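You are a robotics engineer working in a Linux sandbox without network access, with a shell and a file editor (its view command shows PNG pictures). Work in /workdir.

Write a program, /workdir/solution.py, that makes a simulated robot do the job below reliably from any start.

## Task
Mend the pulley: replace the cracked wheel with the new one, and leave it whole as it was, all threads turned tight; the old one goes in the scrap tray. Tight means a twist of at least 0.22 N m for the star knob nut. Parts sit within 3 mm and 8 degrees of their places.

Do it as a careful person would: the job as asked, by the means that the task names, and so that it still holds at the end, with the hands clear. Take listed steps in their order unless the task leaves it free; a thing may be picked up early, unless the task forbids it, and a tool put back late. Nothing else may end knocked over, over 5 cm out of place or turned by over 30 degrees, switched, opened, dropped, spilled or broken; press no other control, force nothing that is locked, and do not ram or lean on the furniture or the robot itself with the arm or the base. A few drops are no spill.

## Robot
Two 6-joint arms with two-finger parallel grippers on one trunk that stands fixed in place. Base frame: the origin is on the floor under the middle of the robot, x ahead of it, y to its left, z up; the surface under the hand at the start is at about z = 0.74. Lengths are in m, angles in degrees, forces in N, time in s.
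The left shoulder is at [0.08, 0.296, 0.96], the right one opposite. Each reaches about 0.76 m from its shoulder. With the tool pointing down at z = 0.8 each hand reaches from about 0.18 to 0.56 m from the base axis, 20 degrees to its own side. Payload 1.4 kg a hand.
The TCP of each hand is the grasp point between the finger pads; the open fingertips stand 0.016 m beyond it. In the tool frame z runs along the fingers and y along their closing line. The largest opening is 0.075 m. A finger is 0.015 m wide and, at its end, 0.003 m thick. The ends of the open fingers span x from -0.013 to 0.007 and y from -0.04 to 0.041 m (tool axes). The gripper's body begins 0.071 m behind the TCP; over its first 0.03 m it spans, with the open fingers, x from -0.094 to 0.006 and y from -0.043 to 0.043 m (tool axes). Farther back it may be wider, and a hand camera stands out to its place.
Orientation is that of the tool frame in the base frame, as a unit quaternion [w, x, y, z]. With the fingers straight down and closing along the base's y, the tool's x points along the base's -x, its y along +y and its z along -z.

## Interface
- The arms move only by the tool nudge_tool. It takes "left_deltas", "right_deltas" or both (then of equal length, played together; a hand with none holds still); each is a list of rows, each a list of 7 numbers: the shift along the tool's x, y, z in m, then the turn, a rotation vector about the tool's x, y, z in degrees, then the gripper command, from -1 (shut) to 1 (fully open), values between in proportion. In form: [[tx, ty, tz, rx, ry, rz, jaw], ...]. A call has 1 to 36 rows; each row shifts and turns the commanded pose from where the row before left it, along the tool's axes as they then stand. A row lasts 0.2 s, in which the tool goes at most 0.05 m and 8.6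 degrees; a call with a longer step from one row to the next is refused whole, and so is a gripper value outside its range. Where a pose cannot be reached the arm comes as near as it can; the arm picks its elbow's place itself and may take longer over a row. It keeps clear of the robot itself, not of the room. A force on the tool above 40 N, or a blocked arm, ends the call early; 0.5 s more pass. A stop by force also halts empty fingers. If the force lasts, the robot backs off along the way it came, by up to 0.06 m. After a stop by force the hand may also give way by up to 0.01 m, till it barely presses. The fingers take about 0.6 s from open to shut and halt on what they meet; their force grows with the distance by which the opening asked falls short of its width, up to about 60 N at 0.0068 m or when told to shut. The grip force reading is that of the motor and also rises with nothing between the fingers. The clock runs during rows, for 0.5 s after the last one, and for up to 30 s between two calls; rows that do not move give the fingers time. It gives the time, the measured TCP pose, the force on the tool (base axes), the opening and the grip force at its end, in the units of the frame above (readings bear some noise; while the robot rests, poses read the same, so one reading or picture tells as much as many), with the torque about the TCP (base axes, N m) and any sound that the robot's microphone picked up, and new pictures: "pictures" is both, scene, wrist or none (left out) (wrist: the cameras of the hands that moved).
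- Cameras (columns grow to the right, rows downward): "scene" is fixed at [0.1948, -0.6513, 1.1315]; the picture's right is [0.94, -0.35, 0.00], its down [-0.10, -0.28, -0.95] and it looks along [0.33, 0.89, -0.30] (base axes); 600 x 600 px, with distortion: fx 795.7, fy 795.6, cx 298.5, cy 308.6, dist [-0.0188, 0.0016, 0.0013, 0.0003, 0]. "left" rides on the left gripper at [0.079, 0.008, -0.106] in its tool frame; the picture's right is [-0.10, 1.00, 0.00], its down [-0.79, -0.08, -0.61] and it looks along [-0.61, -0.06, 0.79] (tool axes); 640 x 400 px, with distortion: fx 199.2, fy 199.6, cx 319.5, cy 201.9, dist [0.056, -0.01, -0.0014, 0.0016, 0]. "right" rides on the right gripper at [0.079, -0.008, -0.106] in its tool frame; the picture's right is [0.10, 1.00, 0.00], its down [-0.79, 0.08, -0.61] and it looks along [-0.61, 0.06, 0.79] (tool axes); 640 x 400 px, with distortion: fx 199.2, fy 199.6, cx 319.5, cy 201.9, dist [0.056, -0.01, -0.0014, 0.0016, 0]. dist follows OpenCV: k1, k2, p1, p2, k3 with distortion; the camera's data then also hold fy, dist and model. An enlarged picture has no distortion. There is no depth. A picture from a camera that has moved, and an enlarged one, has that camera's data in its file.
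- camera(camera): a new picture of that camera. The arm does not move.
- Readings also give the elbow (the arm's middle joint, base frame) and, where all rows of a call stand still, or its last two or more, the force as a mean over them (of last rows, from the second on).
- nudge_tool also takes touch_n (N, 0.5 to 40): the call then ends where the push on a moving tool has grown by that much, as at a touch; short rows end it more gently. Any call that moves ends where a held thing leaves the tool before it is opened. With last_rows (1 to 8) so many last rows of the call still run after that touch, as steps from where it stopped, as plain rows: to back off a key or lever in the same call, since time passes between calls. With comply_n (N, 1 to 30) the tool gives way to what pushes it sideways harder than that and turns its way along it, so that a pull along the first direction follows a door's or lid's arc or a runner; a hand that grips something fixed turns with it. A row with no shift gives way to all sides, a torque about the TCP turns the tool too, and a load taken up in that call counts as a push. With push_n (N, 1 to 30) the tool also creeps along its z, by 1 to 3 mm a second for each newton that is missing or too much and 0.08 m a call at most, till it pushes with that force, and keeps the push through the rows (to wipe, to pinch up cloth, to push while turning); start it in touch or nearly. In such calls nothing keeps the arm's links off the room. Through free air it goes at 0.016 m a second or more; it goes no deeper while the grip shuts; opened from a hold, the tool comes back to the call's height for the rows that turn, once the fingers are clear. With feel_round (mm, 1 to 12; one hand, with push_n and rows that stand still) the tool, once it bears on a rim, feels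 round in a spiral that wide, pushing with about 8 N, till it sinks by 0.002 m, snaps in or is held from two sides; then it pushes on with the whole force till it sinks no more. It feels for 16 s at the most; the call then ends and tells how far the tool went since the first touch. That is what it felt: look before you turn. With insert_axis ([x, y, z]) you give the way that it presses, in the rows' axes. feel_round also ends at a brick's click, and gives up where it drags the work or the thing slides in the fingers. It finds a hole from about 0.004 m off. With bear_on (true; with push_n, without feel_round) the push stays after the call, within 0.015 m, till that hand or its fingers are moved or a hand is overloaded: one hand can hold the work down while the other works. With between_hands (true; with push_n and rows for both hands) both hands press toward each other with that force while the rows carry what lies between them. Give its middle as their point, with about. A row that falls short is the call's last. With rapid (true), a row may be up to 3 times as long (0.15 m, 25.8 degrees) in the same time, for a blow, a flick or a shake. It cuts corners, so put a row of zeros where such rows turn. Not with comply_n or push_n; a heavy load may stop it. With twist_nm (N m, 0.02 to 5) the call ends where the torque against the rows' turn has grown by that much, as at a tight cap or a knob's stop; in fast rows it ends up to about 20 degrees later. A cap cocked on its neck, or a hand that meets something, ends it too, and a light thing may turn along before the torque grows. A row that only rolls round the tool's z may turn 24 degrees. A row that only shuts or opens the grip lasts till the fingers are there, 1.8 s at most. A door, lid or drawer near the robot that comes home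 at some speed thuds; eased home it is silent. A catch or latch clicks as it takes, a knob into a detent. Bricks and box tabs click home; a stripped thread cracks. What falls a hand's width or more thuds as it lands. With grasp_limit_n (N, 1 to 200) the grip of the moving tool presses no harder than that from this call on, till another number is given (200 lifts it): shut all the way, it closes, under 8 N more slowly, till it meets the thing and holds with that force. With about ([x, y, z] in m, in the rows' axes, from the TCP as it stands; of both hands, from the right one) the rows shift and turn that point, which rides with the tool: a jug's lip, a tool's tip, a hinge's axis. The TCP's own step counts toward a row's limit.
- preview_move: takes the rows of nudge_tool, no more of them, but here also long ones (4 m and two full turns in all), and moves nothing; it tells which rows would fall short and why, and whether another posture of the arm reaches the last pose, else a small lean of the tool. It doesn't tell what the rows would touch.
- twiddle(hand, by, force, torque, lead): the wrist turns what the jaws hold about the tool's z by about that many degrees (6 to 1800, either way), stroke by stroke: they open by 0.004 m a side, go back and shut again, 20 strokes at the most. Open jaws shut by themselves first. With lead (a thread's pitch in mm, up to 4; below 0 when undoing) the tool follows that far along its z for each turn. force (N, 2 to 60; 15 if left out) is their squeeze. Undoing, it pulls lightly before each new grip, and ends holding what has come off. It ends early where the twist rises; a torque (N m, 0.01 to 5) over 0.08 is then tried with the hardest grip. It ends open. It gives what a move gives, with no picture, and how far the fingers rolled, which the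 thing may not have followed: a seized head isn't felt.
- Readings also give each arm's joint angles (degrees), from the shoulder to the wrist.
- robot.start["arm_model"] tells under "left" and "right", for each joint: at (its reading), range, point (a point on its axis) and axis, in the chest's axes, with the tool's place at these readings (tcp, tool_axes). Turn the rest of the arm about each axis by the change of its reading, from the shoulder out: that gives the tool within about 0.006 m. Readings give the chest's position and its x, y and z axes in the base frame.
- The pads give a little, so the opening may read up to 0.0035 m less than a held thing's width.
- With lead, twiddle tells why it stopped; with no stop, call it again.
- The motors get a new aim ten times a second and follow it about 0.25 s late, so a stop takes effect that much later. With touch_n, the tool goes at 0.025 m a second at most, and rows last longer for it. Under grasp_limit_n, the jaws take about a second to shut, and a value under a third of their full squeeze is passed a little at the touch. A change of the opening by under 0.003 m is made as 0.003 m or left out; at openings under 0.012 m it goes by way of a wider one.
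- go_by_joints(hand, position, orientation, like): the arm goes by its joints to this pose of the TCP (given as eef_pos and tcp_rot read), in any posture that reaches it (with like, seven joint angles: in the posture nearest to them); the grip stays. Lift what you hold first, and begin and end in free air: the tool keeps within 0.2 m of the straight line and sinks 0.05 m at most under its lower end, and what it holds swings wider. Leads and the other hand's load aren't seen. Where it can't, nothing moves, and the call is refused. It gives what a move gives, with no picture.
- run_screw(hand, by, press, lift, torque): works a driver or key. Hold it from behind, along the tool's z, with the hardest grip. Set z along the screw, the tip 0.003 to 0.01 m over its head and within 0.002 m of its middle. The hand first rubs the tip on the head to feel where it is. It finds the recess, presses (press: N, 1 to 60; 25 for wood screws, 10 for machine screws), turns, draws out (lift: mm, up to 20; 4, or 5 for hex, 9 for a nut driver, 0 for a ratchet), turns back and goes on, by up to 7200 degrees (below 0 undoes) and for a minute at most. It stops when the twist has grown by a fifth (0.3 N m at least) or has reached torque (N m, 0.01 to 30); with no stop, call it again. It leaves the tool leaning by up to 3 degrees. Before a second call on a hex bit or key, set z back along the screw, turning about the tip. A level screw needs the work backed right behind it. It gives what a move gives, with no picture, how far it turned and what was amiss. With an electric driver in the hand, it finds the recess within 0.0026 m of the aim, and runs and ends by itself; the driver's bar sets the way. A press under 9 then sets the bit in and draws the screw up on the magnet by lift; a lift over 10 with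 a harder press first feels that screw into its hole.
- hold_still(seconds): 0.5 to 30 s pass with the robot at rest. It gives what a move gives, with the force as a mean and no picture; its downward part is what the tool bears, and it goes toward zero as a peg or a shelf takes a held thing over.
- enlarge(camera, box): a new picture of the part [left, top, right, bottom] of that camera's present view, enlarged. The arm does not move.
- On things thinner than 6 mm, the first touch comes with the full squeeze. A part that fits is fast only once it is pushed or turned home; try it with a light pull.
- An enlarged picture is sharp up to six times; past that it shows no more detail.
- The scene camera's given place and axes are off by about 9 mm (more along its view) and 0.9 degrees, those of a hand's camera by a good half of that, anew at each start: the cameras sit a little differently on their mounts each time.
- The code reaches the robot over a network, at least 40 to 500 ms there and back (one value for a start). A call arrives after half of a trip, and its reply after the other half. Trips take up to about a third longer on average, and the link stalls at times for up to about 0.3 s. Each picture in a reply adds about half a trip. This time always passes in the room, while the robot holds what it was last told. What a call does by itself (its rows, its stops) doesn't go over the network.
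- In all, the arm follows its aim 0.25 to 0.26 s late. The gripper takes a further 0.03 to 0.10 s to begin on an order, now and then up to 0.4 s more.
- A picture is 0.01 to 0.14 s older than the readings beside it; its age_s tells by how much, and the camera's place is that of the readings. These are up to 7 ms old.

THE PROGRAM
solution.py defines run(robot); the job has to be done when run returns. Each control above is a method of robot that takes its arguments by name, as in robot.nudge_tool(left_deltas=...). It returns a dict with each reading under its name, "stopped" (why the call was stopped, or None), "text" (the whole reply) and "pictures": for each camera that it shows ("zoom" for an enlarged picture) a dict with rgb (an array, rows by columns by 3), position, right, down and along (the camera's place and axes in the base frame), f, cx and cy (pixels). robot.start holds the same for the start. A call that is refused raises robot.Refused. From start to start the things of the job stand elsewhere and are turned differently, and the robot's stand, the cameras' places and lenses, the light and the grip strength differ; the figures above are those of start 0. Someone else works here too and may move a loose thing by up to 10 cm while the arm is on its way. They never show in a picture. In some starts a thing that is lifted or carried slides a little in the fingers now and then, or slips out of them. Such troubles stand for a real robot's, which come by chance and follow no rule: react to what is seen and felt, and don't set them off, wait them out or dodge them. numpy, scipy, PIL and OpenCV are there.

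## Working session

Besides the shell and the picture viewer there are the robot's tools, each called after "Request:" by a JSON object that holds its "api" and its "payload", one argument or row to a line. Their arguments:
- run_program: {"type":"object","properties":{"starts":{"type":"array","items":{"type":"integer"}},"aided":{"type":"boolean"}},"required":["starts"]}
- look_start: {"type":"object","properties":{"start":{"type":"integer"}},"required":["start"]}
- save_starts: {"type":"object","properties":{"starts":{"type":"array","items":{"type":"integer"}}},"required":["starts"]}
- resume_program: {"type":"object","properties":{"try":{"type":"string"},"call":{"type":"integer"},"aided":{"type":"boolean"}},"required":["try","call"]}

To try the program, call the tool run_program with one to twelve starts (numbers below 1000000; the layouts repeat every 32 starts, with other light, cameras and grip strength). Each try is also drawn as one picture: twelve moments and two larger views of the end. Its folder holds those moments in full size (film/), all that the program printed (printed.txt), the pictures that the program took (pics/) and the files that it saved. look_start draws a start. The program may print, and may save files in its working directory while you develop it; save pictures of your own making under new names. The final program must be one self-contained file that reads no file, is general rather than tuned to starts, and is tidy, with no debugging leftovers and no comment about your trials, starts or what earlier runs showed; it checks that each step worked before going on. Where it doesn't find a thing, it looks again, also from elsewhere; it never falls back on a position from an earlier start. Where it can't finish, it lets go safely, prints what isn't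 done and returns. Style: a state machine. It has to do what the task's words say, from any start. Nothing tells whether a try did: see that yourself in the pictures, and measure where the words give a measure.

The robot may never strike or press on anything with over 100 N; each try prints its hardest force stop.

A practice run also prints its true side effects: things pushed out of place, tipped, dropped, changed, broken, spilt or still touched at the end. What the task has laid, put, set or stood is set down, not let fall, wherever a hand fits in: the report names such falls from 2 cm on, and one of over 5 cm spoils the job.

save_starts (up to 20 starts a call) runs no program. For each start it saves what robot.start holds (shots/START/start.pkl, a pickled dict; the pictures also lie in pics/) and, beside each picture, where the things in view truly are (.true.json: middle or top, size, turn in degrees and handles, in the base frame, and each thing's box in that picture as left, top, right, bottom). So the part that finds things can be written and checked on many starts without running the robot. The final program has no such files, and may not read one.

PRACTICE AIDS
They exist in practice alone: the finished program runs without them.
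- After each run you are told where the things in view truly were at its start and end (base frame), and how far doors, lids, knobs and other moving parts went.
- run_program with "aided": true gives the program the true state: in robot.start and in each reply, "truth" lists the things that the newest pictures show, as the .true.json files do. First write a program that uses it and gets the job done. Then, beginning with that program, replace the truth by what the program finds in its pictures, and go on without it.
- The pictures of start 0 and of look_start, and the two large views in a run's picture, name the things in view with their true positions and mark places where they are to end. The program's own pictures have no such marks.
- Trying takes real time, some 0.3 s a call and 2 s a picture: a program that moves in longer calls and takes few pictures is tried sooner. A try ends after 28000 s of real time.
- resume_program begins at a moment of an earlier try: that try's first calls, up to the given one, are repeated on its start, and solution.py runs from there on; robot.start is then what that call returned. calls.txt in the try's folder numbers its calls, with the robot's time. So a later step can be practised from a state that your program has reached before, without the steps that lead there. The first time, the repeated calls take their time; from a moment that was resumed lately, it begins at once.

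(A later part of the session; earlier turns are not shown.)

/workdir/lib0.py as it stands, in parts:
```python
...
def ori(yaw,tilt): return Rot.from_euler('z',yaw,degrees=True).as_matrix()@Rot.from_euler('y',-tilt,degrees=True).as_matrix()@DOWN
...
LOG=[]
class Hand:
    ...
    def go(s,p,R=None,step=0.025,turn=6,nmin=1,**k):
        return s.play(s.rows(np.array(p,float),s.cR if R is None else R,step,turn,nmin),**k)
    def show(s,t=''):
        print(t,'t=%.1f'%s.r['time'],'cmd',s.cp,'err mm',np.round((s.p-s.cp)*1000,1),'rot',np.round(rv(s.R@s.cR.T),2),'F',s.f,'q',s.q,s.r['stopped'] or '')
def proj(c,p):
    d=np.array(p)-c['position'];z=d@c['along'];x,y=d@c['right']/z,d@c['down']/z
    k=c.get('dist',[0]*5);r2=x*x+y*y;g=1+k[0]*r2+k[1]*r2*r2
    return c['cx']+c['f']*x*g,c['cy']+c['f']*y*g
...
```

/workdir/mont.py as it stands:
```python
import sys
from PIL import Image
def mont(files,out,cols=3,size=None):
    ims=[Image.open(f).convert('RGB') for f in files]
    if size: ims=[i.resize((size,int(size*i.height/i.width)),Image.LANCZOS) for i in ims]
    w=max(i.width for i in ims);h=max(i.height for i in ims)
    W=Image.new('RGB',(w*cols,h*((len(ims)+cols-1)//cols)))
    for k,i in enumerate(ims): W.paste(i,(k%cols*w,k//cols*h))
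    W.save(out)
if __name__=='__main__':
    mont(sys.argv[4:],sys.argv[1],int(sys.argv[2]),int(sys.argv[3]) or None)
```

```bash
cd /workdir; cut -c1-170 runs/005_start12/printed.txt | head -52; ls runs/005_start12/pics/*.png; python3 mont.py pics/m.png 3 0 $(ls runs/005_start12/pics/*.png | grep -v /000_)
```

```text
R t=3.0 cmd [ 0.28 -0.3   0.97] err mm [ 0.9 -0.3  1. ] rot [-0.8  0.  -0. ] F [1.1 1.4 0.2] q [  0.5  -1.8   0.  108.3  73.2  90.8   0.4] 
still t=3.9 cmd [0.3105 0.2453 0.9682] err mm [0.  0.1 0. ] rot [0. 0. 0.] F [-0.1  1.1  0.7] q [ 10.4   5.7   0.  101.2  72.7  89.9  10.6] 
still t=4.8 cmd [0.3105 0.2453 0.9682] err mm [0.  0.1 0. ] rot [0. 0. 0.] F [-0.1 -0.5  0.3] q [ 10.4   5.7   0.  101.2  72.7  89.9  10.6] 
above t=7.2 cmd [0.475 0.206 0.909] err mm [-2.3 -0.4  0.7] rot [-0.2   0.1   0.32] F [-2.3 -0.5 -0.5] q [13.  21.6  0.  95.8 37.8 91.2  3.1] 
time: 7.2
left_eef_pos: [0.4727, 0.2056, 0.9097]
left_tcp_rot: [0.215, 0.082, 0.973, -0.02]
left_ft_force: [-2.3, -0.5, -0.5]
left_ft_torque: [0.03, 0.03, 0.01]
left_finger_gap: 0.075
left_grip_force: 0.1
left_joint angles: [13.0, 21.6, 0.0, 95.8, 37.8, 91.2, 3.1]
left_elbow: [0.174, 0.274, 1.2059]
right_eef_pos: [0.2809, -0.3002, 0.971]
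right_tcp_rot: [0.003, 0.0, 1.0, -0.007]
right_ft_force: [0.0, 0.3, -0.1]
right_ft_torque: [-0.03, -0.02, -0.01]
right_finger_gap: 0.075
right_grip_force: 0.0
right_joint angles: [0.5, -1.8, 0.0, 108.3, 73.1, 90.8, 0.5]
right_elbow: [0.072, -0.2998, 1.2238]
left joints allow a turn about the tool's z of: [120.0, -120.0]
chest position: [0.0004, 0.0, 0.9601]
chest axes: [[1.0, 0.0, 0.0], [0.0, 1.0, 0.0], [0.0, 0.0, 1.0]]
still t=8.1 cmd [0.475 0.206 0.909] err mm [-2.4 -0.4  0.8] rot [-0.22  0.1   0.43] F [-1.3  0.7  0.5] q [13.  21.5  0.  95.8 37.8 91.2  3.1] 
still t=9.0 cmd [0.475 0.206 0.909] err mm [-2.4 -0.4  0.8] rot [-0.22  0.1   0.43] F [-1.4  0.2 -0.5] q [13.  21.5  0.  95.8 37.8 91.2  3.1] 
still t=9.8 cmd [0.475 0.206 0.909] err mm [-2.4 -0.4  0.8] rot [-0.22  0.1   0.43] F [-0.8  0.4 -1.3] q [13.  21.5  0.  95.8 37.8 91.2  3.1] 
(1, 0, 0) t=10.7 cmd [0.476 0.206 0.909] err mm [-1.5 -0.3  0.4] rot [-0.2   0.1   0.32] F [-1.   0.2 -0.8] q [13.  21.9  0.  95.4 37.8 91.2  3. ] 
(1, 0, 0) t=11.6 cmd [0.477 0.206 0.909] err mm [-1.9 -0.3  1. ] rot [-0.21 -0.01  0.32] F [-1.6  0.2  0.3] q [13.  21.9  0.  95.3 37.8 91.2  3. ] 
(1, 0, 0) t=12.5 cmd [0.478 0.206 0.909] err mm [-0.8 -0.5  0.7] rot [-0.18 -0.02  0.21] F [-2.1 -0.3  0.4] q [12.9 22.3  0.  94.8 37.8 91.2  2.9] 
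(1, 0, 0) t=13.3 cmd [0.479 0.206 0.909] err mm [-1.8 -0.6  0.8] rot [-0.18 -0.02  0.21] F [-2.2  0.7 -0.1] q [12.9 22.3  0.  94.8 37.8 91.2  3. ] 
(1, 0, 0) t=14.2 cmd [0.48  0.206 0.909] err mm [-0.4 -0.8  0.7] rot [-0.19 -0.15  0.2 ] F [-0.9  0.1 -0.5] q [12.9 22.7  0.  94.3 37.8 91.2  2.9] 
(-1, 0, 0) t=15.1 cmd [0.479 0.206 0.909] err mm [ 0.2 -1.4  0.9] rot [-0.18 -0.27  0.09] F [ 1.6 -0.1 -0.5] q [13.  22.6  0.  94.3 37.8 91.2  2.9] 
(-1, 0, 0) t=15.9 cmd [0.478 0.206 0.909] err mm [ 1.3 -1.2  0.9] rot [-0.18 -0.27  0.09] F [ 2.  -0.3  1.9] q [13.  22.6  0.  94.3 37.8 91.2  2.9] 
(-1, 0, 0) t=16.8 cmd [0.477 0.206 0.909] err mm [ 1.2 -0.9 -0.3] rot [-0.15  0.09  0.1 ] F [ 1.5 -1.1 -0.4] q [12.9 22.7  0.  94.5 37.8 91.2  2.9] 
(-1, 0, 0) t=17.7 cmd [0.476 0.206 0.909] err mm [ 0.2 -0.7 -2.4] rot [-0.02  0.31  0.12] F [ 2.4 -0.3  0.9] q [13.  22.6  0.  95.  37.7 91.2  2.9] 
(-1, 0, 0) t=18.6 cmd [0.475 0.206 0.909] err mm [ 1.2 -0.6 -2.4] rot [-0.02  0.31  0.12] F [ 1.3 -1.   0.1] q [13.  22.6  0.  95.  37.7 91.2  2.9] 
(-1, 0, 0) t=19.4 cmd [0.474 0.206 0.909] err mm [ 0.4 -0.2 -2.5] rot [-0.01  0.42  0.11] F [0.6 0.1 0.7] q [13.  22.4  0.  95.4 37.7 91.2  2.9] 
(-1, 0, 0) t=20.3 cmd [0.473 0.206 0.909] err mm [ 0.1 -0.  -2.4] rot [-0.01  0.42  0.11] F [-1.6  0.2 -1. ] q [13.  22.   0.  95.7 37.7 91.2  2.9] 
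(-1, 0, 0) t=21.2 cmd [0.472 0.206 0.909] err mm [ 0.  -0.5 -2.5] rot [0.03 0.55 0.01] F [ 0.7 -0.5  1.1] q [13.1 21.9  0.  96.  37.6 91.2  2.9] 
(0, 1, 0) t=22.1 cmd [0.472 0.207 0.909] err mm [ 0.2 -0.8 -2.8] rot [0.01 0.55 0.12] F [ 1.1 -0.5  0.2] q [13.  21.9  0.  96.  37.6 91.2  2.9] 
(0, 1, 0) t=22.9 cmd [0.472 0.208 0.909] err mm [-0.6 -1.3 -2.1] rot [0.01 0.55 0.12] F [ 1.7 -0.3  0.3] q [12.9 21.7  0.  96.2 37.6 91.2  2.8] 
(0, 1, 0) t=23.8 cmd [0.472 0.209 0.909] err mm [-0.8 -1.5 -2.9] rot [0.03 0.55 0.01] F [-1.1  1.1 -2.1] q [12.9 21.7  0.  96.4 37.5 91.2  2.7] 
(0, 1, 0) t=24.7 cmd [0.472 0.21  0.909] err mm [-1.  -0.9 -2.5] rot [0.03 0.55 0.01] F [ 2.4 -0.2  1.1] q [12.7 21.5  0.  96.5 37.4 91.1  2.5] 
(0, 1, 0) t=25.6 cmd [0.472 0.211 0.909] err mm [-0.9 -1.6 -2.8] rot [0.12 0.54 0.15] F [ 1.  -1.6 -1.1] q [12.6 21.6  0.  96.5 37.4 91.1  2.5] 
(0, -1, 0) t=26.4 cmd [0.472 0.21  0.909] err mm [-1.1 -1.3 -2.7] rot [0.12 0.54 0.15] F [-2.5 -0.6 -0.1] q [12.7 21.6  0.  96.5 37.5 91.2  2.6] 
(0, -1, 0) t=27.3 cmd [0.472 0.209 0.909] err mm [-1.  -0.1 -2.6] rot [0.12 0.54 0.15] F [ 1.5  0.8 -1.1] q [12.7 21.6  0.  96.5 37.4 91.2  2.5] 
(0, -1, 0) t=28.2 cmd [0.472 0.208 0.909] err mm [-1.  -0.7 -2.8] rot [0.02 0.42 0.  ] F [0.5 0.3 0.3] q [12.9 21.6  0.  96.5 37.4 91.2  2.6] 
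(0, -1, 0) t=29.1 cmd [0.472 0.207 0.909] err mm [-1.1 -0.1 -2.8] rot [0.02 0.42 0.  ] F [0.8 0.3 0. ] q [13.  21.6  0.  96.5 37.4 91.2  2.7] 
(0, -1, 0) t=29.9 cmd [0.472 0.206 0.909] err mm [-1.3 -0.4 -2.8] rot [-0.09  0.42 -0.02] F [-2.9  1.4 -0.8] q [13.1 21.6  0.  96.5 37.4 91.3  2.9] 
(0, -1, 0) t=30.8 cmd [0.472 0.205 0.909] err mm [-1.2  0.3 -2.8] rot [0.02 0.42 0.  ] F [ 1.1  0.6 -0.5] q [13.1 21.6  0.  96.5 37.3 91.2  2.9] 
(0, -1, 0) t=31.6 cmd [0.472 0.204 0.909] err mm [-1.6  0.3 -2.8] rot [-0.09  0.42 -0.02] F [-0.4  1.5  0.7] q [13.3 21.6  0.  96.5 37.3 91.3  3. ] 
runs/005_start12/pics/000_left.png
runs/005_start12/pics/000_right.png
runs/005_start12/pics/000_scene.png
runs/005_start12/pics/056_left.png
runs/005_start12/pics/056_scene.png
runs/005_start12/pics/057_zoom.png
runs/005_start12/pics/058_zoom.png
runs/005_start12/pics/059_zoom.png
runs/005_start12/pics/060_zoom.png
runs/005_start12/pics/061_zoom.png
runs/005_start12/pics/062_left.png
runs/005_start12/pics/063_zoom.png
runs/005_start12/pics/064_zoom.png
```

View /workdir/pics/m.png

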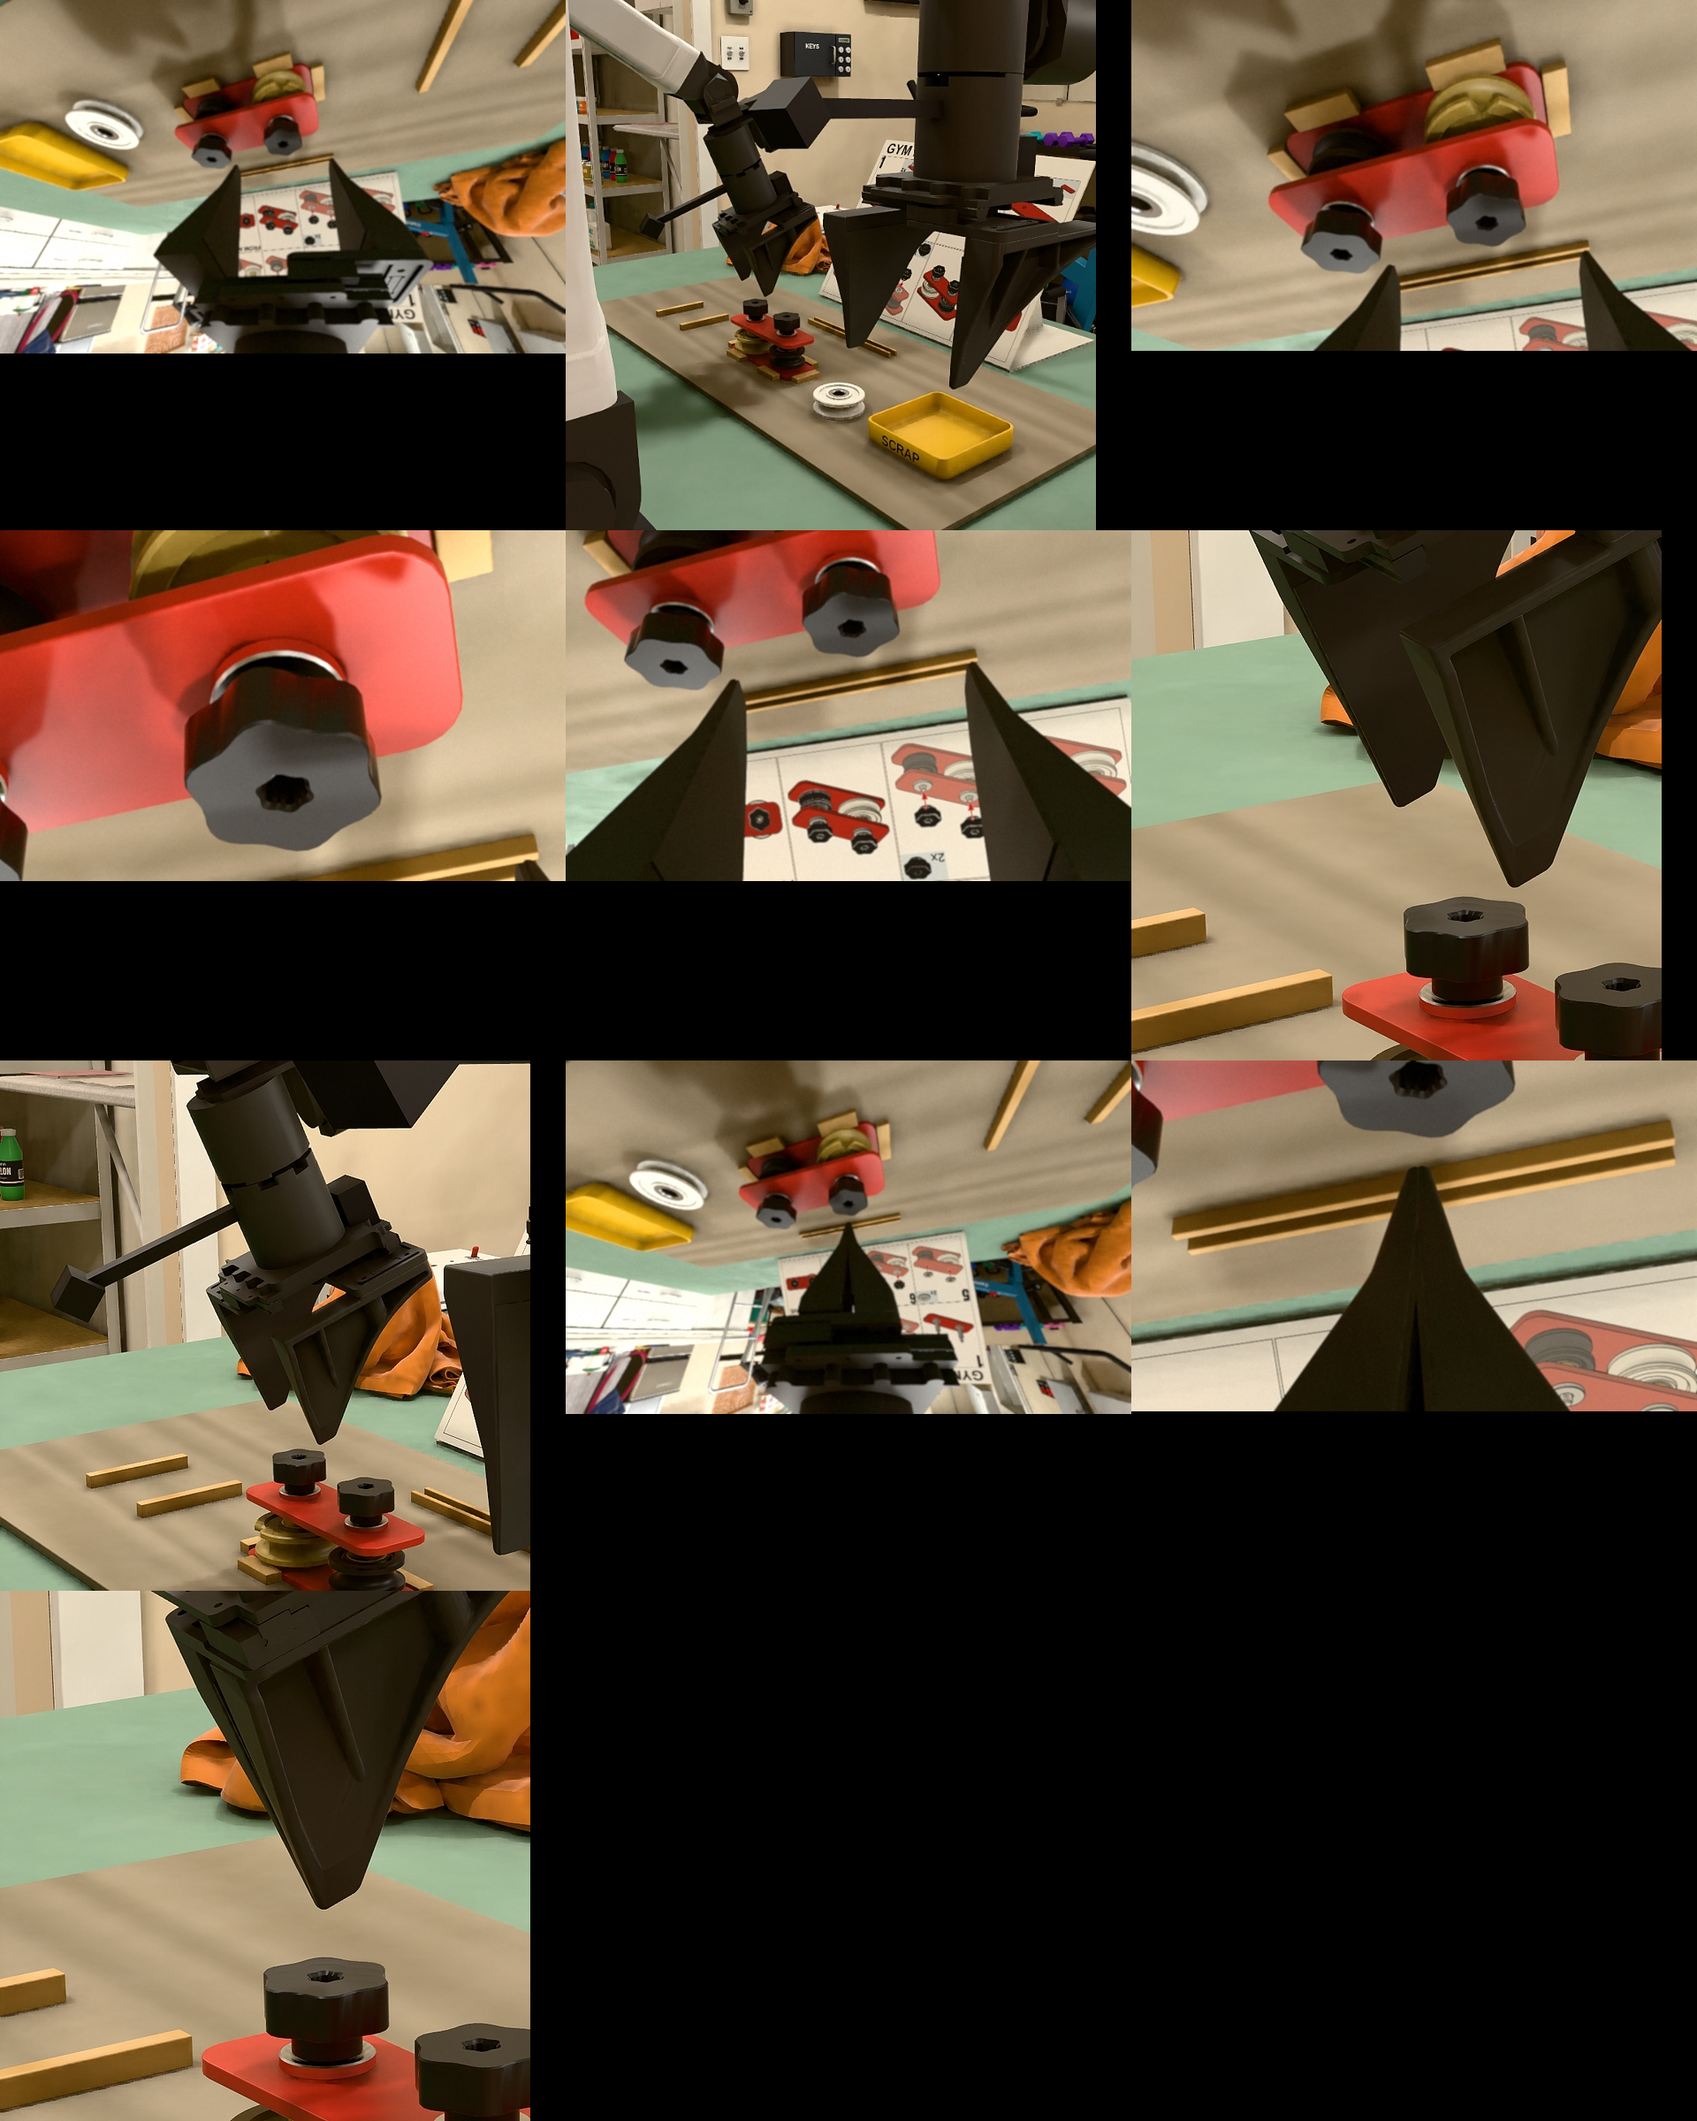

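```bash
cd /workdir; cat >> lib0.py <<'E'
def zoom(robot,name,c,p,k):
    u,v=proj(c,p);H,W=c['rgb'].shape[:2]
    w,h=W/k/2,H/k/2
    u=min(max(u,w),W-w);v=min(max(v,h),H-h)
    return robot.enlarge(camera=name,box=[int(u-w),int(v-h),int(u+w),int(v+h)])['pictures']['zoom']
def rec(tag,hand,pics):
    LOG.append(dict(tag=tag,side=hand.side,r={k:v for k,v in hand.r.items() if k not in('pictures','text')},cp=hand.cp.copy(),cR=hand.cR.copy(),pics=pics))
def dump():
    pickle.dump(LOG,open('log.pkl','wb'))
E
cat > exp.py <<'E'
def run(robot):
    import os;print(os.getcwd())
    T={t['name']:t for t in robot.start['truth']}
    b=np.array(T['pulley block base']['centre']);b[2]=0.749
    L=Hand(robot,'left');R=Hand(robot,'right')
    R.go([0.2,-0.4,0.97]);L.go([0.2,0.4,0.97])
    c=robot.camera(camera='scene')['pictures']['scene']
    rec('scene',L,[c]+[zoom(robot,'scene',c,b+o,k) for o,k in [((0,0,0.03),5),((0.12,0,0),4),((0,0.2,0),4),((-0.02,-0.165,0),6),((0,-0.25,0),3),((0.03,0.05,0),2)]])
    for H in (L,R):
      for jaw in (1,0.3,-0.3,-1):
        H.jaw=jaw;r=H.go(H.cp,nmin=5,pictures='wrist');c=r['pictures'].get(H.side) or robot.camera(camera=H.side)['pictures'][H.side]
        rec('finger',H,[c,zoom(robot,H.side,c,H.p,3.5)])
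      H.jaw=1
    def view(H,p,yaw,tilt):
        r=H.go(p,ori(yaw,tilt),pictures='wrist');H.show();c=r['pictures'][H.side]
        rec('view',H,[c,zoom(robot,H.side,c,b+[0,0,0.03],2.2)])
    for o,yaw,tilt in [((-0.03,0,0.17),-15,20),((0,0,0.12),-15,25),((0,0.036,0.11),-15,20),((0,0.036,0.11),15,20),((0,0.036,0.11),45,20),((0,0.036,0.11),15,20),((0,0.036,0.11),-15,20),((0,0.036,0.11),-45,20),((0,0.036,0.11),-75,20),((0,0.036,0.11),-45,20),((0,0.036,0.11),-15,20),
        ((0,-0.036,0.11),-15,30),((0,-0.036,0.11),-60,30),((0,0,0.11),-90,20),((0,0.1,0.11),-90,20),((0,0.2,0.08),-90,20),((-0.05,0.1,0.12),-30,10),((-0.09,0.0,0.11),0,10),((-0.09,-0.1,0.09),-20,25),((-0.12,0,0.05),-20,25),((-0.1,0.1,0.05),-20,25),((-0.1,0,0.2),-20,5),((-0.03,0,0.17),-15,20)]:
        view(L,b+o,yaw,tilt)
    L.go([0.25,0.35,0.97],ori(0,0))
    for o,yaw,tilt in [((-0.1,-0.2,0.17),30,20),((-0.1,-0.15,0.08),40,25),((-0.03,-0.2,0.09),30,25),((0,-0.29,0.1),30,25)]:
        view(R,b+o,yaw,tilt)
    LOG.append(dict(tag='truth',T=robot.start['truth'],b=b,model=robot.start['arm_model']))
    dump()
E
cat lib0.py exp.py > solution.py
```

```text
(no output)
```

Request:
{"api": "run_program", "payload": {
  "starts": [9,29,1],
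  "aided": true
}}

```text
start 9: the program ran to its end; ended at 81 s after 80 calls; force stops 0; side effects: none; picture: runs/006_start9/film.png
truly, at the start (base frame, m): small black wheel middle [0.505, 0.034, 0.768], turned -90.0 degrees; new wheel middle [0.485, -0.095, 0.759], turned -90.0 degrees; pulley block cover middle [0.505, 0.07, 0.793], turned -90.0 degrees; thick washer middle [0.505, 0.106, 0.798], turned -90.0 degrees; thick washer middle [0.505, 0.034, 0.798], turned -90.0 degrees; star knob nut middle [0.505, 0.106, 0.81], turned -90.0 degrees; star knob nut middle [0.505, 0.034, 0.81], turned -90.0 degrees; cracked wheel middle [0.505, 0.106, 0.768], turned -90.0 degrees; scrap top [0.515, -0.22, 0.753], turned -90.0 degrees; pulley block base middle [0.505, 0.07, 0.778], turned -90.0 degrees; scrap tray middle [0.515, -0.22, 0.761], turned -90.0 degrees; pulley project board middle [0.55, 0.07, 0.749], turned -90.0 degrees
truly, at the end (base frame, m): small black wheel middle [0.505, 0.034, 0.768], turned -90.0 degrees; new wheel middle [0.485, -0.095, 0.759], turned -90.0 degrees; pulley block cover middle [0.505, 0.07, 0.793], turned -90.0 degrees; thick washer middle [0.505, 0.106, 0.798], turned -90.0 degrees; brass spacer middle [0.505, 0.034, 0.784], turned -90.0 degrees; thick washer middle [0.505, 0.034, 0.798], turned -90.0 degrees; star knob nut middle [0.505, 0.106, 0.81], turned -90.0 degrees; star knob nut middle [0.505, 0.034, 0.81], turned -90.0 degrees; cracked wheel middle [0.505, 0.106, 0.768], turned -90.0 degrees; scrap top [0.515, -0.22, 0.753], turned -90.0 degrees; scrap tray middle [0.515, -0.22, 0.761], turned -90.0 degrees; pulley block base middle [0.505, 0.07, 0.778], turned -90.0 degrees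; pulley project board middle [0.55, 0.07, 0.749], turned -90.0 degrees
  0.05] F [-3.9  2.1 -1.1] q [ 22.8  43.4   0.   73.   45.6  82.4 -20.9] 
 t=44.7 cmd [0.505 0.106 0.859] err mm [-1.2  0.8 -4.3] rot [-0.3   0.53 -0.12] F [ 0.1 -0.5  0.3] q [23.6 42.8  0.  74.2 43.5 92.4  8.1] 
 t=46.1 cmd [0.505 0.034 0.859] err mm [-0.5  0.5 -2.7] rot [ 0.04  0.66 -0.36] F [-2.6  1.7 -1.3] q [32.2 42.4  0.  76.8 32.5 98.1 14.8] 
 t=48.5 cmd [0.505 0.034 0.859] err mm [-0.9 -2.3  2. ] rot [-0.48 -0.36  0.19] F [ 4.3 -3.4 -0.3] q [ 28.5  43.    0.   74.6  35.6  74.7 -27.7] 
 t=50.5 cmd [0.505 0.07  0.859] err mm [-2.  -2.   1.9] rot [-0.52 -0.35 -0.1 ] F [-1.1  0.2  0.1] q [ 25.9  51.8   0.   56.   62.5  71.8 -62.6] 
 t=52.1 cmd [0.505 0.17  0.859] err mm [-1.3 -0.1 -4.4] rot [0.29 0.52 0.16] F [ 2.4 -1.2  0.7] q [ 14.5  44.9   0.   69.6  60.8  70.8 -74.4] 
 t=53.9 cmd [0.505 0.27  0.829] err mm [-3.3 -1.4 -2.3] rot [0.21 0.25 0.04] F [-2.3  0.  -0.3] q [  2.1  43.6   0.   78.4  57.4  70.2 -87.6] 
 t=56.9 cmd [0.455 0.17  0.869] err mm [ 0.1 -0.7 -1.8] rot [-0.45  0.13 -0.54] F [-0.8 -0.2  0.1] q [ 18.5  35.6   0.   82.7  51.9  87.5 -11.7] 
 t=58.7 cmd [0.415 0.07  0.859] err mm [0.9 0.1 0.4] rot [-0.45  0.02 -0.15] F [-3.2  2.9 -1.8] q [31.7 37.4  0.  81.4 52.4 94.7 31.2] 
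 t=60.6 cmd [ 0.415 -0.03   0.839] err mm [-4.2  0.7  3.9] rot [-0.33  0.54  0.08] F [-1.7  1.9  0.3] q [44.5 39.3  0.  83.8 34.2 99.6 22.7] 
 t=62.3 cmd [0.385 0.07  0.799] err mm [-1.4 -2.5 -4. ] rot [ 0.16  0.46 -0.04] F [ 2.3 -2.8 -0.3] q [ 36.9  28.5   0.  114.5  13.4  97.   15.5] 
 t=64.2 cmd [0.405 0.17  0.799] err mm [-2.5  0.2 -1. ] rot [-0.06  0.5  -0.09] F [ 3.9 -2.4 -1.8] q [ 20.7  22.3   0.  123.7   9.5  90.1   0.7] 
 t=66.6 cmd [0.405 0.07  0.949] err mm [0.7 2.9 2.6] rot [-0.3  -0.07  0.05] F [-7.9  4.3 -3.4] q [32.4 38.5  0.  58.9 77.5 91.  12.5] 
 t=68.2 cmd [0.475 0.07  0.919] err mm [-2.6 -1.6 -3.4] rot [-0.    0.47 -0.54] F [ 3.6 -2.1  0.7] q [29.7 38.1  0.  68.  54.8 94.5 13.4] 
 t=75.4 cmd [ 0.405 -0.13   0.919] err mm [-2.8 -3.4 -0.6] rot [ 0.11  0.13 -0.09] F [-4.1 -1.9 -1. ] q [25.7 16.3  0.  99.8 44.  88.4 -3.8] 
 t=77.2 cmd [ 0.405 -0.08   0.829] err mm [ 0.  -0.2  2.7] rot [-0.11 -0.22 -0.28] F [ 0.  -0.7  1.7] q [ 32.   25.    0.  110.   20.1  87.   -7. ] 
 t=78.8 cmd [ 0.475 -0.13   0.839] err mm [0.1 1.3 0.2] rot [ 0.06 -0.35  0.15] F [-6.1 -1.  -0.8] q [21.8 31.7  0.  97.6 25.5 86.5 -7.6] 
 t=80.4 cmd [ 0.505 -0.22   0.849] err mm [-1.8  1.   0. ] rot [-0.07 -0.13 -0.1 ] F [-1.6 -0.1  0.1] q [  9.   31.9   0.   94.7  29.7  81.5 -19.1]

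start 29: the program ran to its end; ended at 87 s after 80 calls; force stops 0; side effects: none; picture: runs/006_start29/film.png
truly, at the start (base frame, m): small black wheel middle [0.505, 0.134, 0.768], turned -90.0 degrees; new wheel middle [0.485, 0.051, 0.759], turned 111.0 degrees; pulley block cover middle [0.505, 0.17, 0.793], turned -90.0 degrees; thick washer middle [0.505, 0.206, 0.798], turned -90.0 degrees; thick washer middle [0.505, 0.134, 0.798], turned -90.0 degrees; star knob nut middle [0.505, 0.206, 0.81], turned -90.0 degrees; star knob nut middle [0.505, 0.134, 0.81], turned -90.0 degrees; cracked wheel middle [0.505, 0.206, 0.768], turned -90.0 degrees; scrap top [0.515, -0.12, 0.753], turned -90.0 degrees; scrap tray middle [0.515, -0.12, 0.761], turned -90.0 degrees; pulley block base middle [0.505, 0.17, 0.778], turned -90.0 degrees; pulley project board middle [0.55, 0.17, 0.749], turned -90.0 degrees
truly, at the end (base frame, m): small black wheel middle [0.505, 0.134, 0.768], turned -90.0 degrees; new wheel middle [0.485, 0.051, 0.759], turned 111.0 degrees; pulley block cover middle [0.505, 0.17, 0.793], turned -90.0 degrees; thick washer middle [0.505, 0.206, 0.798], turned -90.0 degrees; brass spacer middle [0.505, 0.134, 0.784], turned -90.0 degrees; thick washer middle [0.505, 0.134, 0.798], turned -90.0 degrees; star knob nut middle [0.505, 0.206, 0.81], turned -90.0 degrees; star knob nut middle [0.505, 0.134, 0.81], turned -90.0 degrees; cracked wheel middle [0.505, 0.206, 0.768], turned -90.0 degrees; scrap top [0.515, -0.12, 0.753], turned -90.0 degrees; scrap tray middle [0.515, -0.12, 0.761], turned -90.0 degrees; pulley block base middle [0.505, 0.17, 0.778], turned -90.0 degrees; pulley project board middle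 [0.55, 0.17, 0.749], turned -90.0 degrees
.01  0.42 -0.17] F [-2.8  0.6 -0.8] q [ 10.8  37.3   0.   83.2  43.3  78.7 -32.8] 
 t=48.2 cmd [0.505 0.206 0.859] err mm [-0.9  0.7 -3. ] rot [-0.2  0.4 -0.1] F [ 7.7 -1.4 -0.8] q [11.6 35.7  0.  85.8 38.8 88.6 -3.2] 
 t=49.8 cmd [0.505 0.134 0.859] err mm [-2.   0.8 -4. ] rot [-0.09  0.54 -0.4 ] F [-1.   0.1 -0.3] q [20.8 32.1  0.  94.5 24.  92.4  4.8] 
 t=52.3 cmd [0.505 0.134 0.859] err mm [ 0.1 -0.6  0.3] rot [ 0.11 -0.28  0.21] F [-2.6  0.2 -0.5] q [ 16.9  35.4   0.   87.3  34.1  70.3 -38.8] 
 t=54.4 cmd [0.505 0.17  0.859] err mm [-0.7 -2.2  2.2] rot [-0.2  -0.03 -0.16] F [-5.3  0.3 -0.9] q [ 14.7  44.2   0.   69.3  61.2  70.5 -74.6] 
 t=56.2 cmd [0.505 0.27  0.859] err mm [ 2.4  0.5 -4.9] rot [ 0.38  0.08 -0.01] F [-3.9 -0.6 -0.1] q [  1.9  43.2   0.   72.7  63.5  70.4 -87.9] 
 t=58.1 cmd [0.505 0.37  0.829] err mm [1.1 2.2 1.9] rot [ 0.29 -0.01 -0.08] F [-9.2 -2.8  0.3] q [ -11.    47.6    0.    70.4   66.    70.7 -101.7] 
 t=61.2 cmd [0.455 0.27  0.869] err mm [ 0.9 -0.2 -3.7] rot [-0.32  0.34  0.05] F [3.7 0.1 0.3] q [  5.1  31.7   0.   89.4  50.1  85.4 -24.6] 
 t=63.2 cmd [0.415 0.17  0.859] err mm [-3.   0.2 -2.3] rot [-0.08  0.36 -0.35] F [ 3.2 -0.5  1. ] q [19.4 27.9  0.  97.4 45.7 93.  18.9] 
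 t=65.1 cmd [0.415 0.07  0.839] err mm [-1.4 -2.7  2.8] rot [-0.43  0.11  0.21] F [-0.6  0.6  0.9] q [ 34.2  26.9   0.  104.4  24.3  95.6  13.3] 
 t=67.1 cmd [0.385 0.17  0.799] err mm [-1.6 -3.3 -1.2] rot [0.35 0.56 0.24] F [ 2.6 -1.3 -1.3] q [ 22.7  19.5   0.  127.9   8.2  91.3   2.6] 
 t=69.0 cmd [0.405 0.27  0.799] err mm [ 0.2 -0.9 -1.3] rot [0.09 0.38 0.2 ] F [-0.5 -1.2 -0.4] q [  3.8  19.1   0.  128.4   8.8  83.4 -14.6] 
 t=71.6 cmd [0.405 0.17  0.949] err mm [-1.1 -0.7 -0. ] rot [-0.42 -0.16 -0.07] F [-2.1  1.5 -0.9] q [20.6 26.4  0.  78.4 69.9 89.7  0.6] 
 t=73.3 cmd [0.475 0.17  0.919] err mm [-0.3 -2.2  1.6] rot [-0.2  -0.21 -0.56] F [ 1.1 -1.3  0.2] q [17.7 27.9  0.  83.1 48.8 90.6  2. ] 
 t=80.9 cmd [ 0.405 -0.03   0.919] err mm [-0.4 -1.1  3.6] rot [ 0.25  0.03 -0.05] F [-3.5 -2.1 -1.1] q [38.2 28.3  0.  82.  49.7 92.6  7.9] 
 t=82.8 cmd [0.405 0.02  0.829] err mm [ 2.6 -1.5  4.7] rot [ 0.07 -0.51 -0.63] F [ 0.6 -1.   0.6] q [42.8 36.7  0.  91.  27.1 91.8  3.1] 
 t=84.6 cmd [ 0.475 -0.03   0.839] err mm [2.  0.4 1.8] rot [ 0.33 -0.39  0.09] F [-2.8 -1.3 -0.7] q [33.1 41.4  0.  81.2 32.  91.2  2.7] 
 t=86.3 cmd [ 0.505 -0.12   0.849] err mm [-0.2 -0.8 -1.3] rot [ 0.14  0.05 -0.16] F [ 4.   1.6 -1. ] q [21.4 37.6  0.  85.9 31.8 86.4 -7.6]

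start 1: the program ran to its end; ended at 100 s after 80 calls; force stops 0; side effects: none; picture: runs/006_start1/film.png
truly, at the start (base frame, m): small black wheel middle [0.555, 0.134, 0.768], turned -90.0 degrees; new wheel middle [0.535, 0.005, 0.759], turned -90.0 degrees; pulley block cover middle [0.555, 0.17, 0.793], turned -90.0 degrees; thick washer middle [0.555, 0.206, 0.798], turned -90.0 degrees; thick washer middle [0.555, 0.134, 0.798], turned -90.0 degrees; star knob nut middle [0.555, 0.206, 0.81], turned -90.0 degrees; star knob nut middle [0.555, 0.134, 0.81], turned -90.0 degrees; cracked wheel middle [0.555, 0.206, 0.768], turned -90.0 degrees; scrap top [0.565, -0.12, 0.753], turned -90.0 degrees; scrap tray middle [0.565, -0.12, 0.761], turned -90.0 degrees; pulley block base middle [0.555, 0.17, 0.778], turned -90.0 degrees; pulley project board middle [0.6, 0.17, 0.749], turned -90.0 degrees
truly, at the end (base frame, m): small black wheel middle [0.555, 0.134, 0.768], turned -90.0 degrees; new wheel middle [0.535, 0.005, 0.759], turned -90.0 degrees; pulley block cover middle [0.555, 0.17, 0.793], turned -90.0 degrees; thick washer middle [0.555, 0.206, 0.798], turned -90.0 degrees; brass spacer middle [0.555, 0.134, 0.784], turned -90.0 degrees; thick washer middle [0.555, 0.134, 0.798], turned -90.0 degrees; star knob nut middle [0.555, 0.206, 0.81], turned -90.0 degrees; star knob nut middle [0.555, 0.134, 0.81], turned -90.0 degrees; cracked wheel middle [0.555, 0.206, 0.768], turned -90.0 degrees; scrap top [0.565, -0.12, 0.753], turned -90.0 degrees; scrap tray middle [0.565, -0.12, 0.761], turned -90.0 degrees; pulley block base middle [0.555, 0.17, 0.778], turned -90.0 degrees; pulley project board middle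 [0.6, 0.17, 0.749], turned -90.0 degrees; pulley block leaflet middle [0.875, 0.174, 0.873], turned -90.0 degrees
7] rot [-0.29  0.69  0.02] F [4.7 0.  0.6] q [  9.4  49.9   0.   61.2  53.1  78.1 -33.7] 
 t=54.7 cmd [0.555 0.206 0.859] err mm [-1.   0.8 -3.1] rot [-0.15  0.85 -0.11] F [4.6 0.3 0.1] q [10.4 48.   0.  64.6 48.2 88.1 -4.3] 
 t=56.5 cmd [0.555 0.134 0.859] err mm [-1.7  1.  -3.3] rot [-0.08  1.04 -0.17] F [-1.7  1.7 -0.9] q [18.7 42.7  0.  76.5 31.8 91.4  3.2] 
 t=59.4 cmd [0.555 0.134 0.859] err mm [ 1.4 -1.9  3.1] rot [-0.34 -0.28  0.35] F [ 4.7 -1.8  1.3] q [ 15.2  46.9   0.   66.9  43.4  69.3 -40.3] 
 t=61.9 cmd [0.555 0.17  0.859] err mm [ 0.6 -4.3  2.8] rot [-0.2  -0.03 -0.16] F [-10.4   1.7  -1.5] q [ 13.4  61.2   0.   38.   75.8  70.4 -75.9] 
 t=64.0 cmd [0.555 0.27  0.859] err mm [ 2.   0.9 -2. ] rot [0.46 0.19 0.13] F [ 5.  -0.8  0.2] q [  1.7  58.4   0.   44.4  76.7  70.4 -88.1] 
 t=66.3 cmd [0.555 0.37  0.829] err mm [ 2.1 -1.   2.1] rot [ 0.3  -0.16  0.03] F [-6.2 -1.6  0.2] q [  -9.6   63.1    0.    41.4   78.7   70.6 -100. ] 
 t=69.8 cmd [0.505 0.27  0.869] err mm [ 0.7  0.6 -3.1] rot [-0.19  0.44  0.19] F [-0.2  0.4  0.2] q [  4.5  43.3   0.   69.9  58.1  85.5 -25. ] 
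 t=72.4 cmd [0.465 0.17  0.859] err mm [-0.1  0.6 -1.3] rot [-0.45  0.71 -0.15] F [ 3.7 -1.4 -1.2] q [17.  38.6  0.  79.9 52.4 92.3 16.6] 
 t=74.7 cmd [0.465 0.07  0.839] err mm [-0.4  0.7 -0.2] rot [0.   0.51 0.17] F [ 6.4 -2.4  0.9] q [30.1 35.7  0.  91.1 29.  94.1  9.4] 
 t=77.0 cmd [0.435 0.17  0.799] err mm [-1.6 -1.4 -1.9] rot [0.36 0.45 0.13] F [ 2.8 -1.1 -0.7] q [ 19.4  27.4   0.  115.8  12.3  90.   -0.4] 
 t=79.3 cmd [0.455 0.27  0.799] err mm [ 0.2 -1.3  1.8] rot [ 0.1  -0.35  0.1 ] F [-1.5 -0.4  0. ] q [  3.3  26.8   0.  115.8  12.9  83.2 -15.1] 
 t=82.1 cmd [0.455 0.17  0.949] err mm [1.3 0.9 2.3] rot [-0.56 -0.25 -0.07] F [-3.6  0.6 -1.4] q [18.  39.5  0.  57.3 77.9 89.4 -2. ] 
 t=84.2 cmd [0.525 0.17  0.919] err mm [-0.1 -0.6  3.3] rot [-0.01  0.01 -0.18] F [-6.8  2.  -1.5] q [15.7 40.   0.  63.5 56.5 90.2  0.5] 
 t=92.8 cmd [ 0.455 -0.03   0.919] err mm [-0.6 -1.3  1.7] rot [ 0.34 -0.3  -0.07] F [-6.8 -4.8 -2.4] q [34.3 38.   0.  67.3 54.4 91.3  4.2] 
 t=95.2 cmd [0.455 0.02  0.829] err mm [ 1.1 -0.8  3.9] rot [ 0.3  -0.3  -0.34] F [1.3 1.1 0.6] q [38.8 44.8  0.  77.2 32.7 89.6 -0.8] 
 t=97.3 cmd [ 0.525 -0.03   0.839] err mm [-0.2  2.4  3.3] rot [ 0.26 -0.44  0.44] F [1.2 0.3 0.4] q [30.4 51.7  0.  62.5 40.3 90.   0. ] 
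 t=99.4 cmd [ 0.555 -0.12   0.849] err mm [-0.9  0.7 -4.2] rot [-0.32  0.29 -0.02] F [-1.8  0.1 -0.5] q [19.6 49.2  0.  66.2 40.3 85.8 -9.6]
```

```bash
cd /workdir; ls runs runs/006_start9; du -sh runs; df -h . | tail -1
```

```text
runs:
002_start1
004_start12
004_start29
005_start12
006_start1
006_start29
006_start9

runs/006_start9:
calls.txt
film
film.png
log.pkl
pics
printed.txt
solution.py
287M	runs
/dev/vda        252G  1.8G   80G   3% /
```

```bash
cd /workdir; cat > rect.py <<'E'
import pickle,numpy as np,cv2
from lib0 import *
def load(r):
    L=pickle.load(open(f'runs/{r}/log.pkl','rb'));return L
L=load('006_start9');b=L[-1]['b']
pics=L[0]['pics']
c=pics[1]
# shift camera so that the near knob's hole (found by eye) fits is not needed: rectify at z, with grid
def rect(c,z,x0,x1,y0,y1,s):
    X,Y=np.meshgrid(np.arange(x0,x1,1/s),np.arange(y0,y1,1/s),indexing='ij')
    P=np.stack([X/1000+b[0],Y/1000+b[1],np.full_like(X,b[2]+z/1000)],-1)-c['position']
    zz=P@c['along'];u=c['cx']+c['f']*(P@c['right'])/zz;v=c['cy']+c['f']*(P@c['down'])/zz
    im=cv2.remap(c['rgb'],u.astype('f4'),v.astype('f4'),cv2.INTER_CUBIC)[:,:,::-1].copy()
    for x in range(int(np.ceil(x0/20)*20),int(x1),20):
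        cv2.line(im,(0,int((x-x0)*s)),(12,int((x-x0)*s)),(255,255,0));cv2.putText(im,str(x),(14,int((x-x0)*s)+4),0,.4,(255,255,0))
        for y in range(int(np.ceil(y0/20)*20),int(y1),20): cv2.circle(im,(int((y-y0)*s),int((x-x0)*s)),1,(255,255,0),-1)
    for y in range(int(np.ceil(y0/20)*20),int(y1),20): cv2.putText(im,str(y),(int((y-y0)*s)-10,12),0,.4,(255,255,0))
    return im
a=rect(pics[6],8,-130,220,-260,300,2.6)
cv2.imwrite('pics/m.png',a)
cv2.imwrite('pics/m2.png',np.hstack([pics[1]['rgb'],pics[4]['rgb']])[:,:,::-1])
E
python3 rect.py
```

```text
(no output)
```

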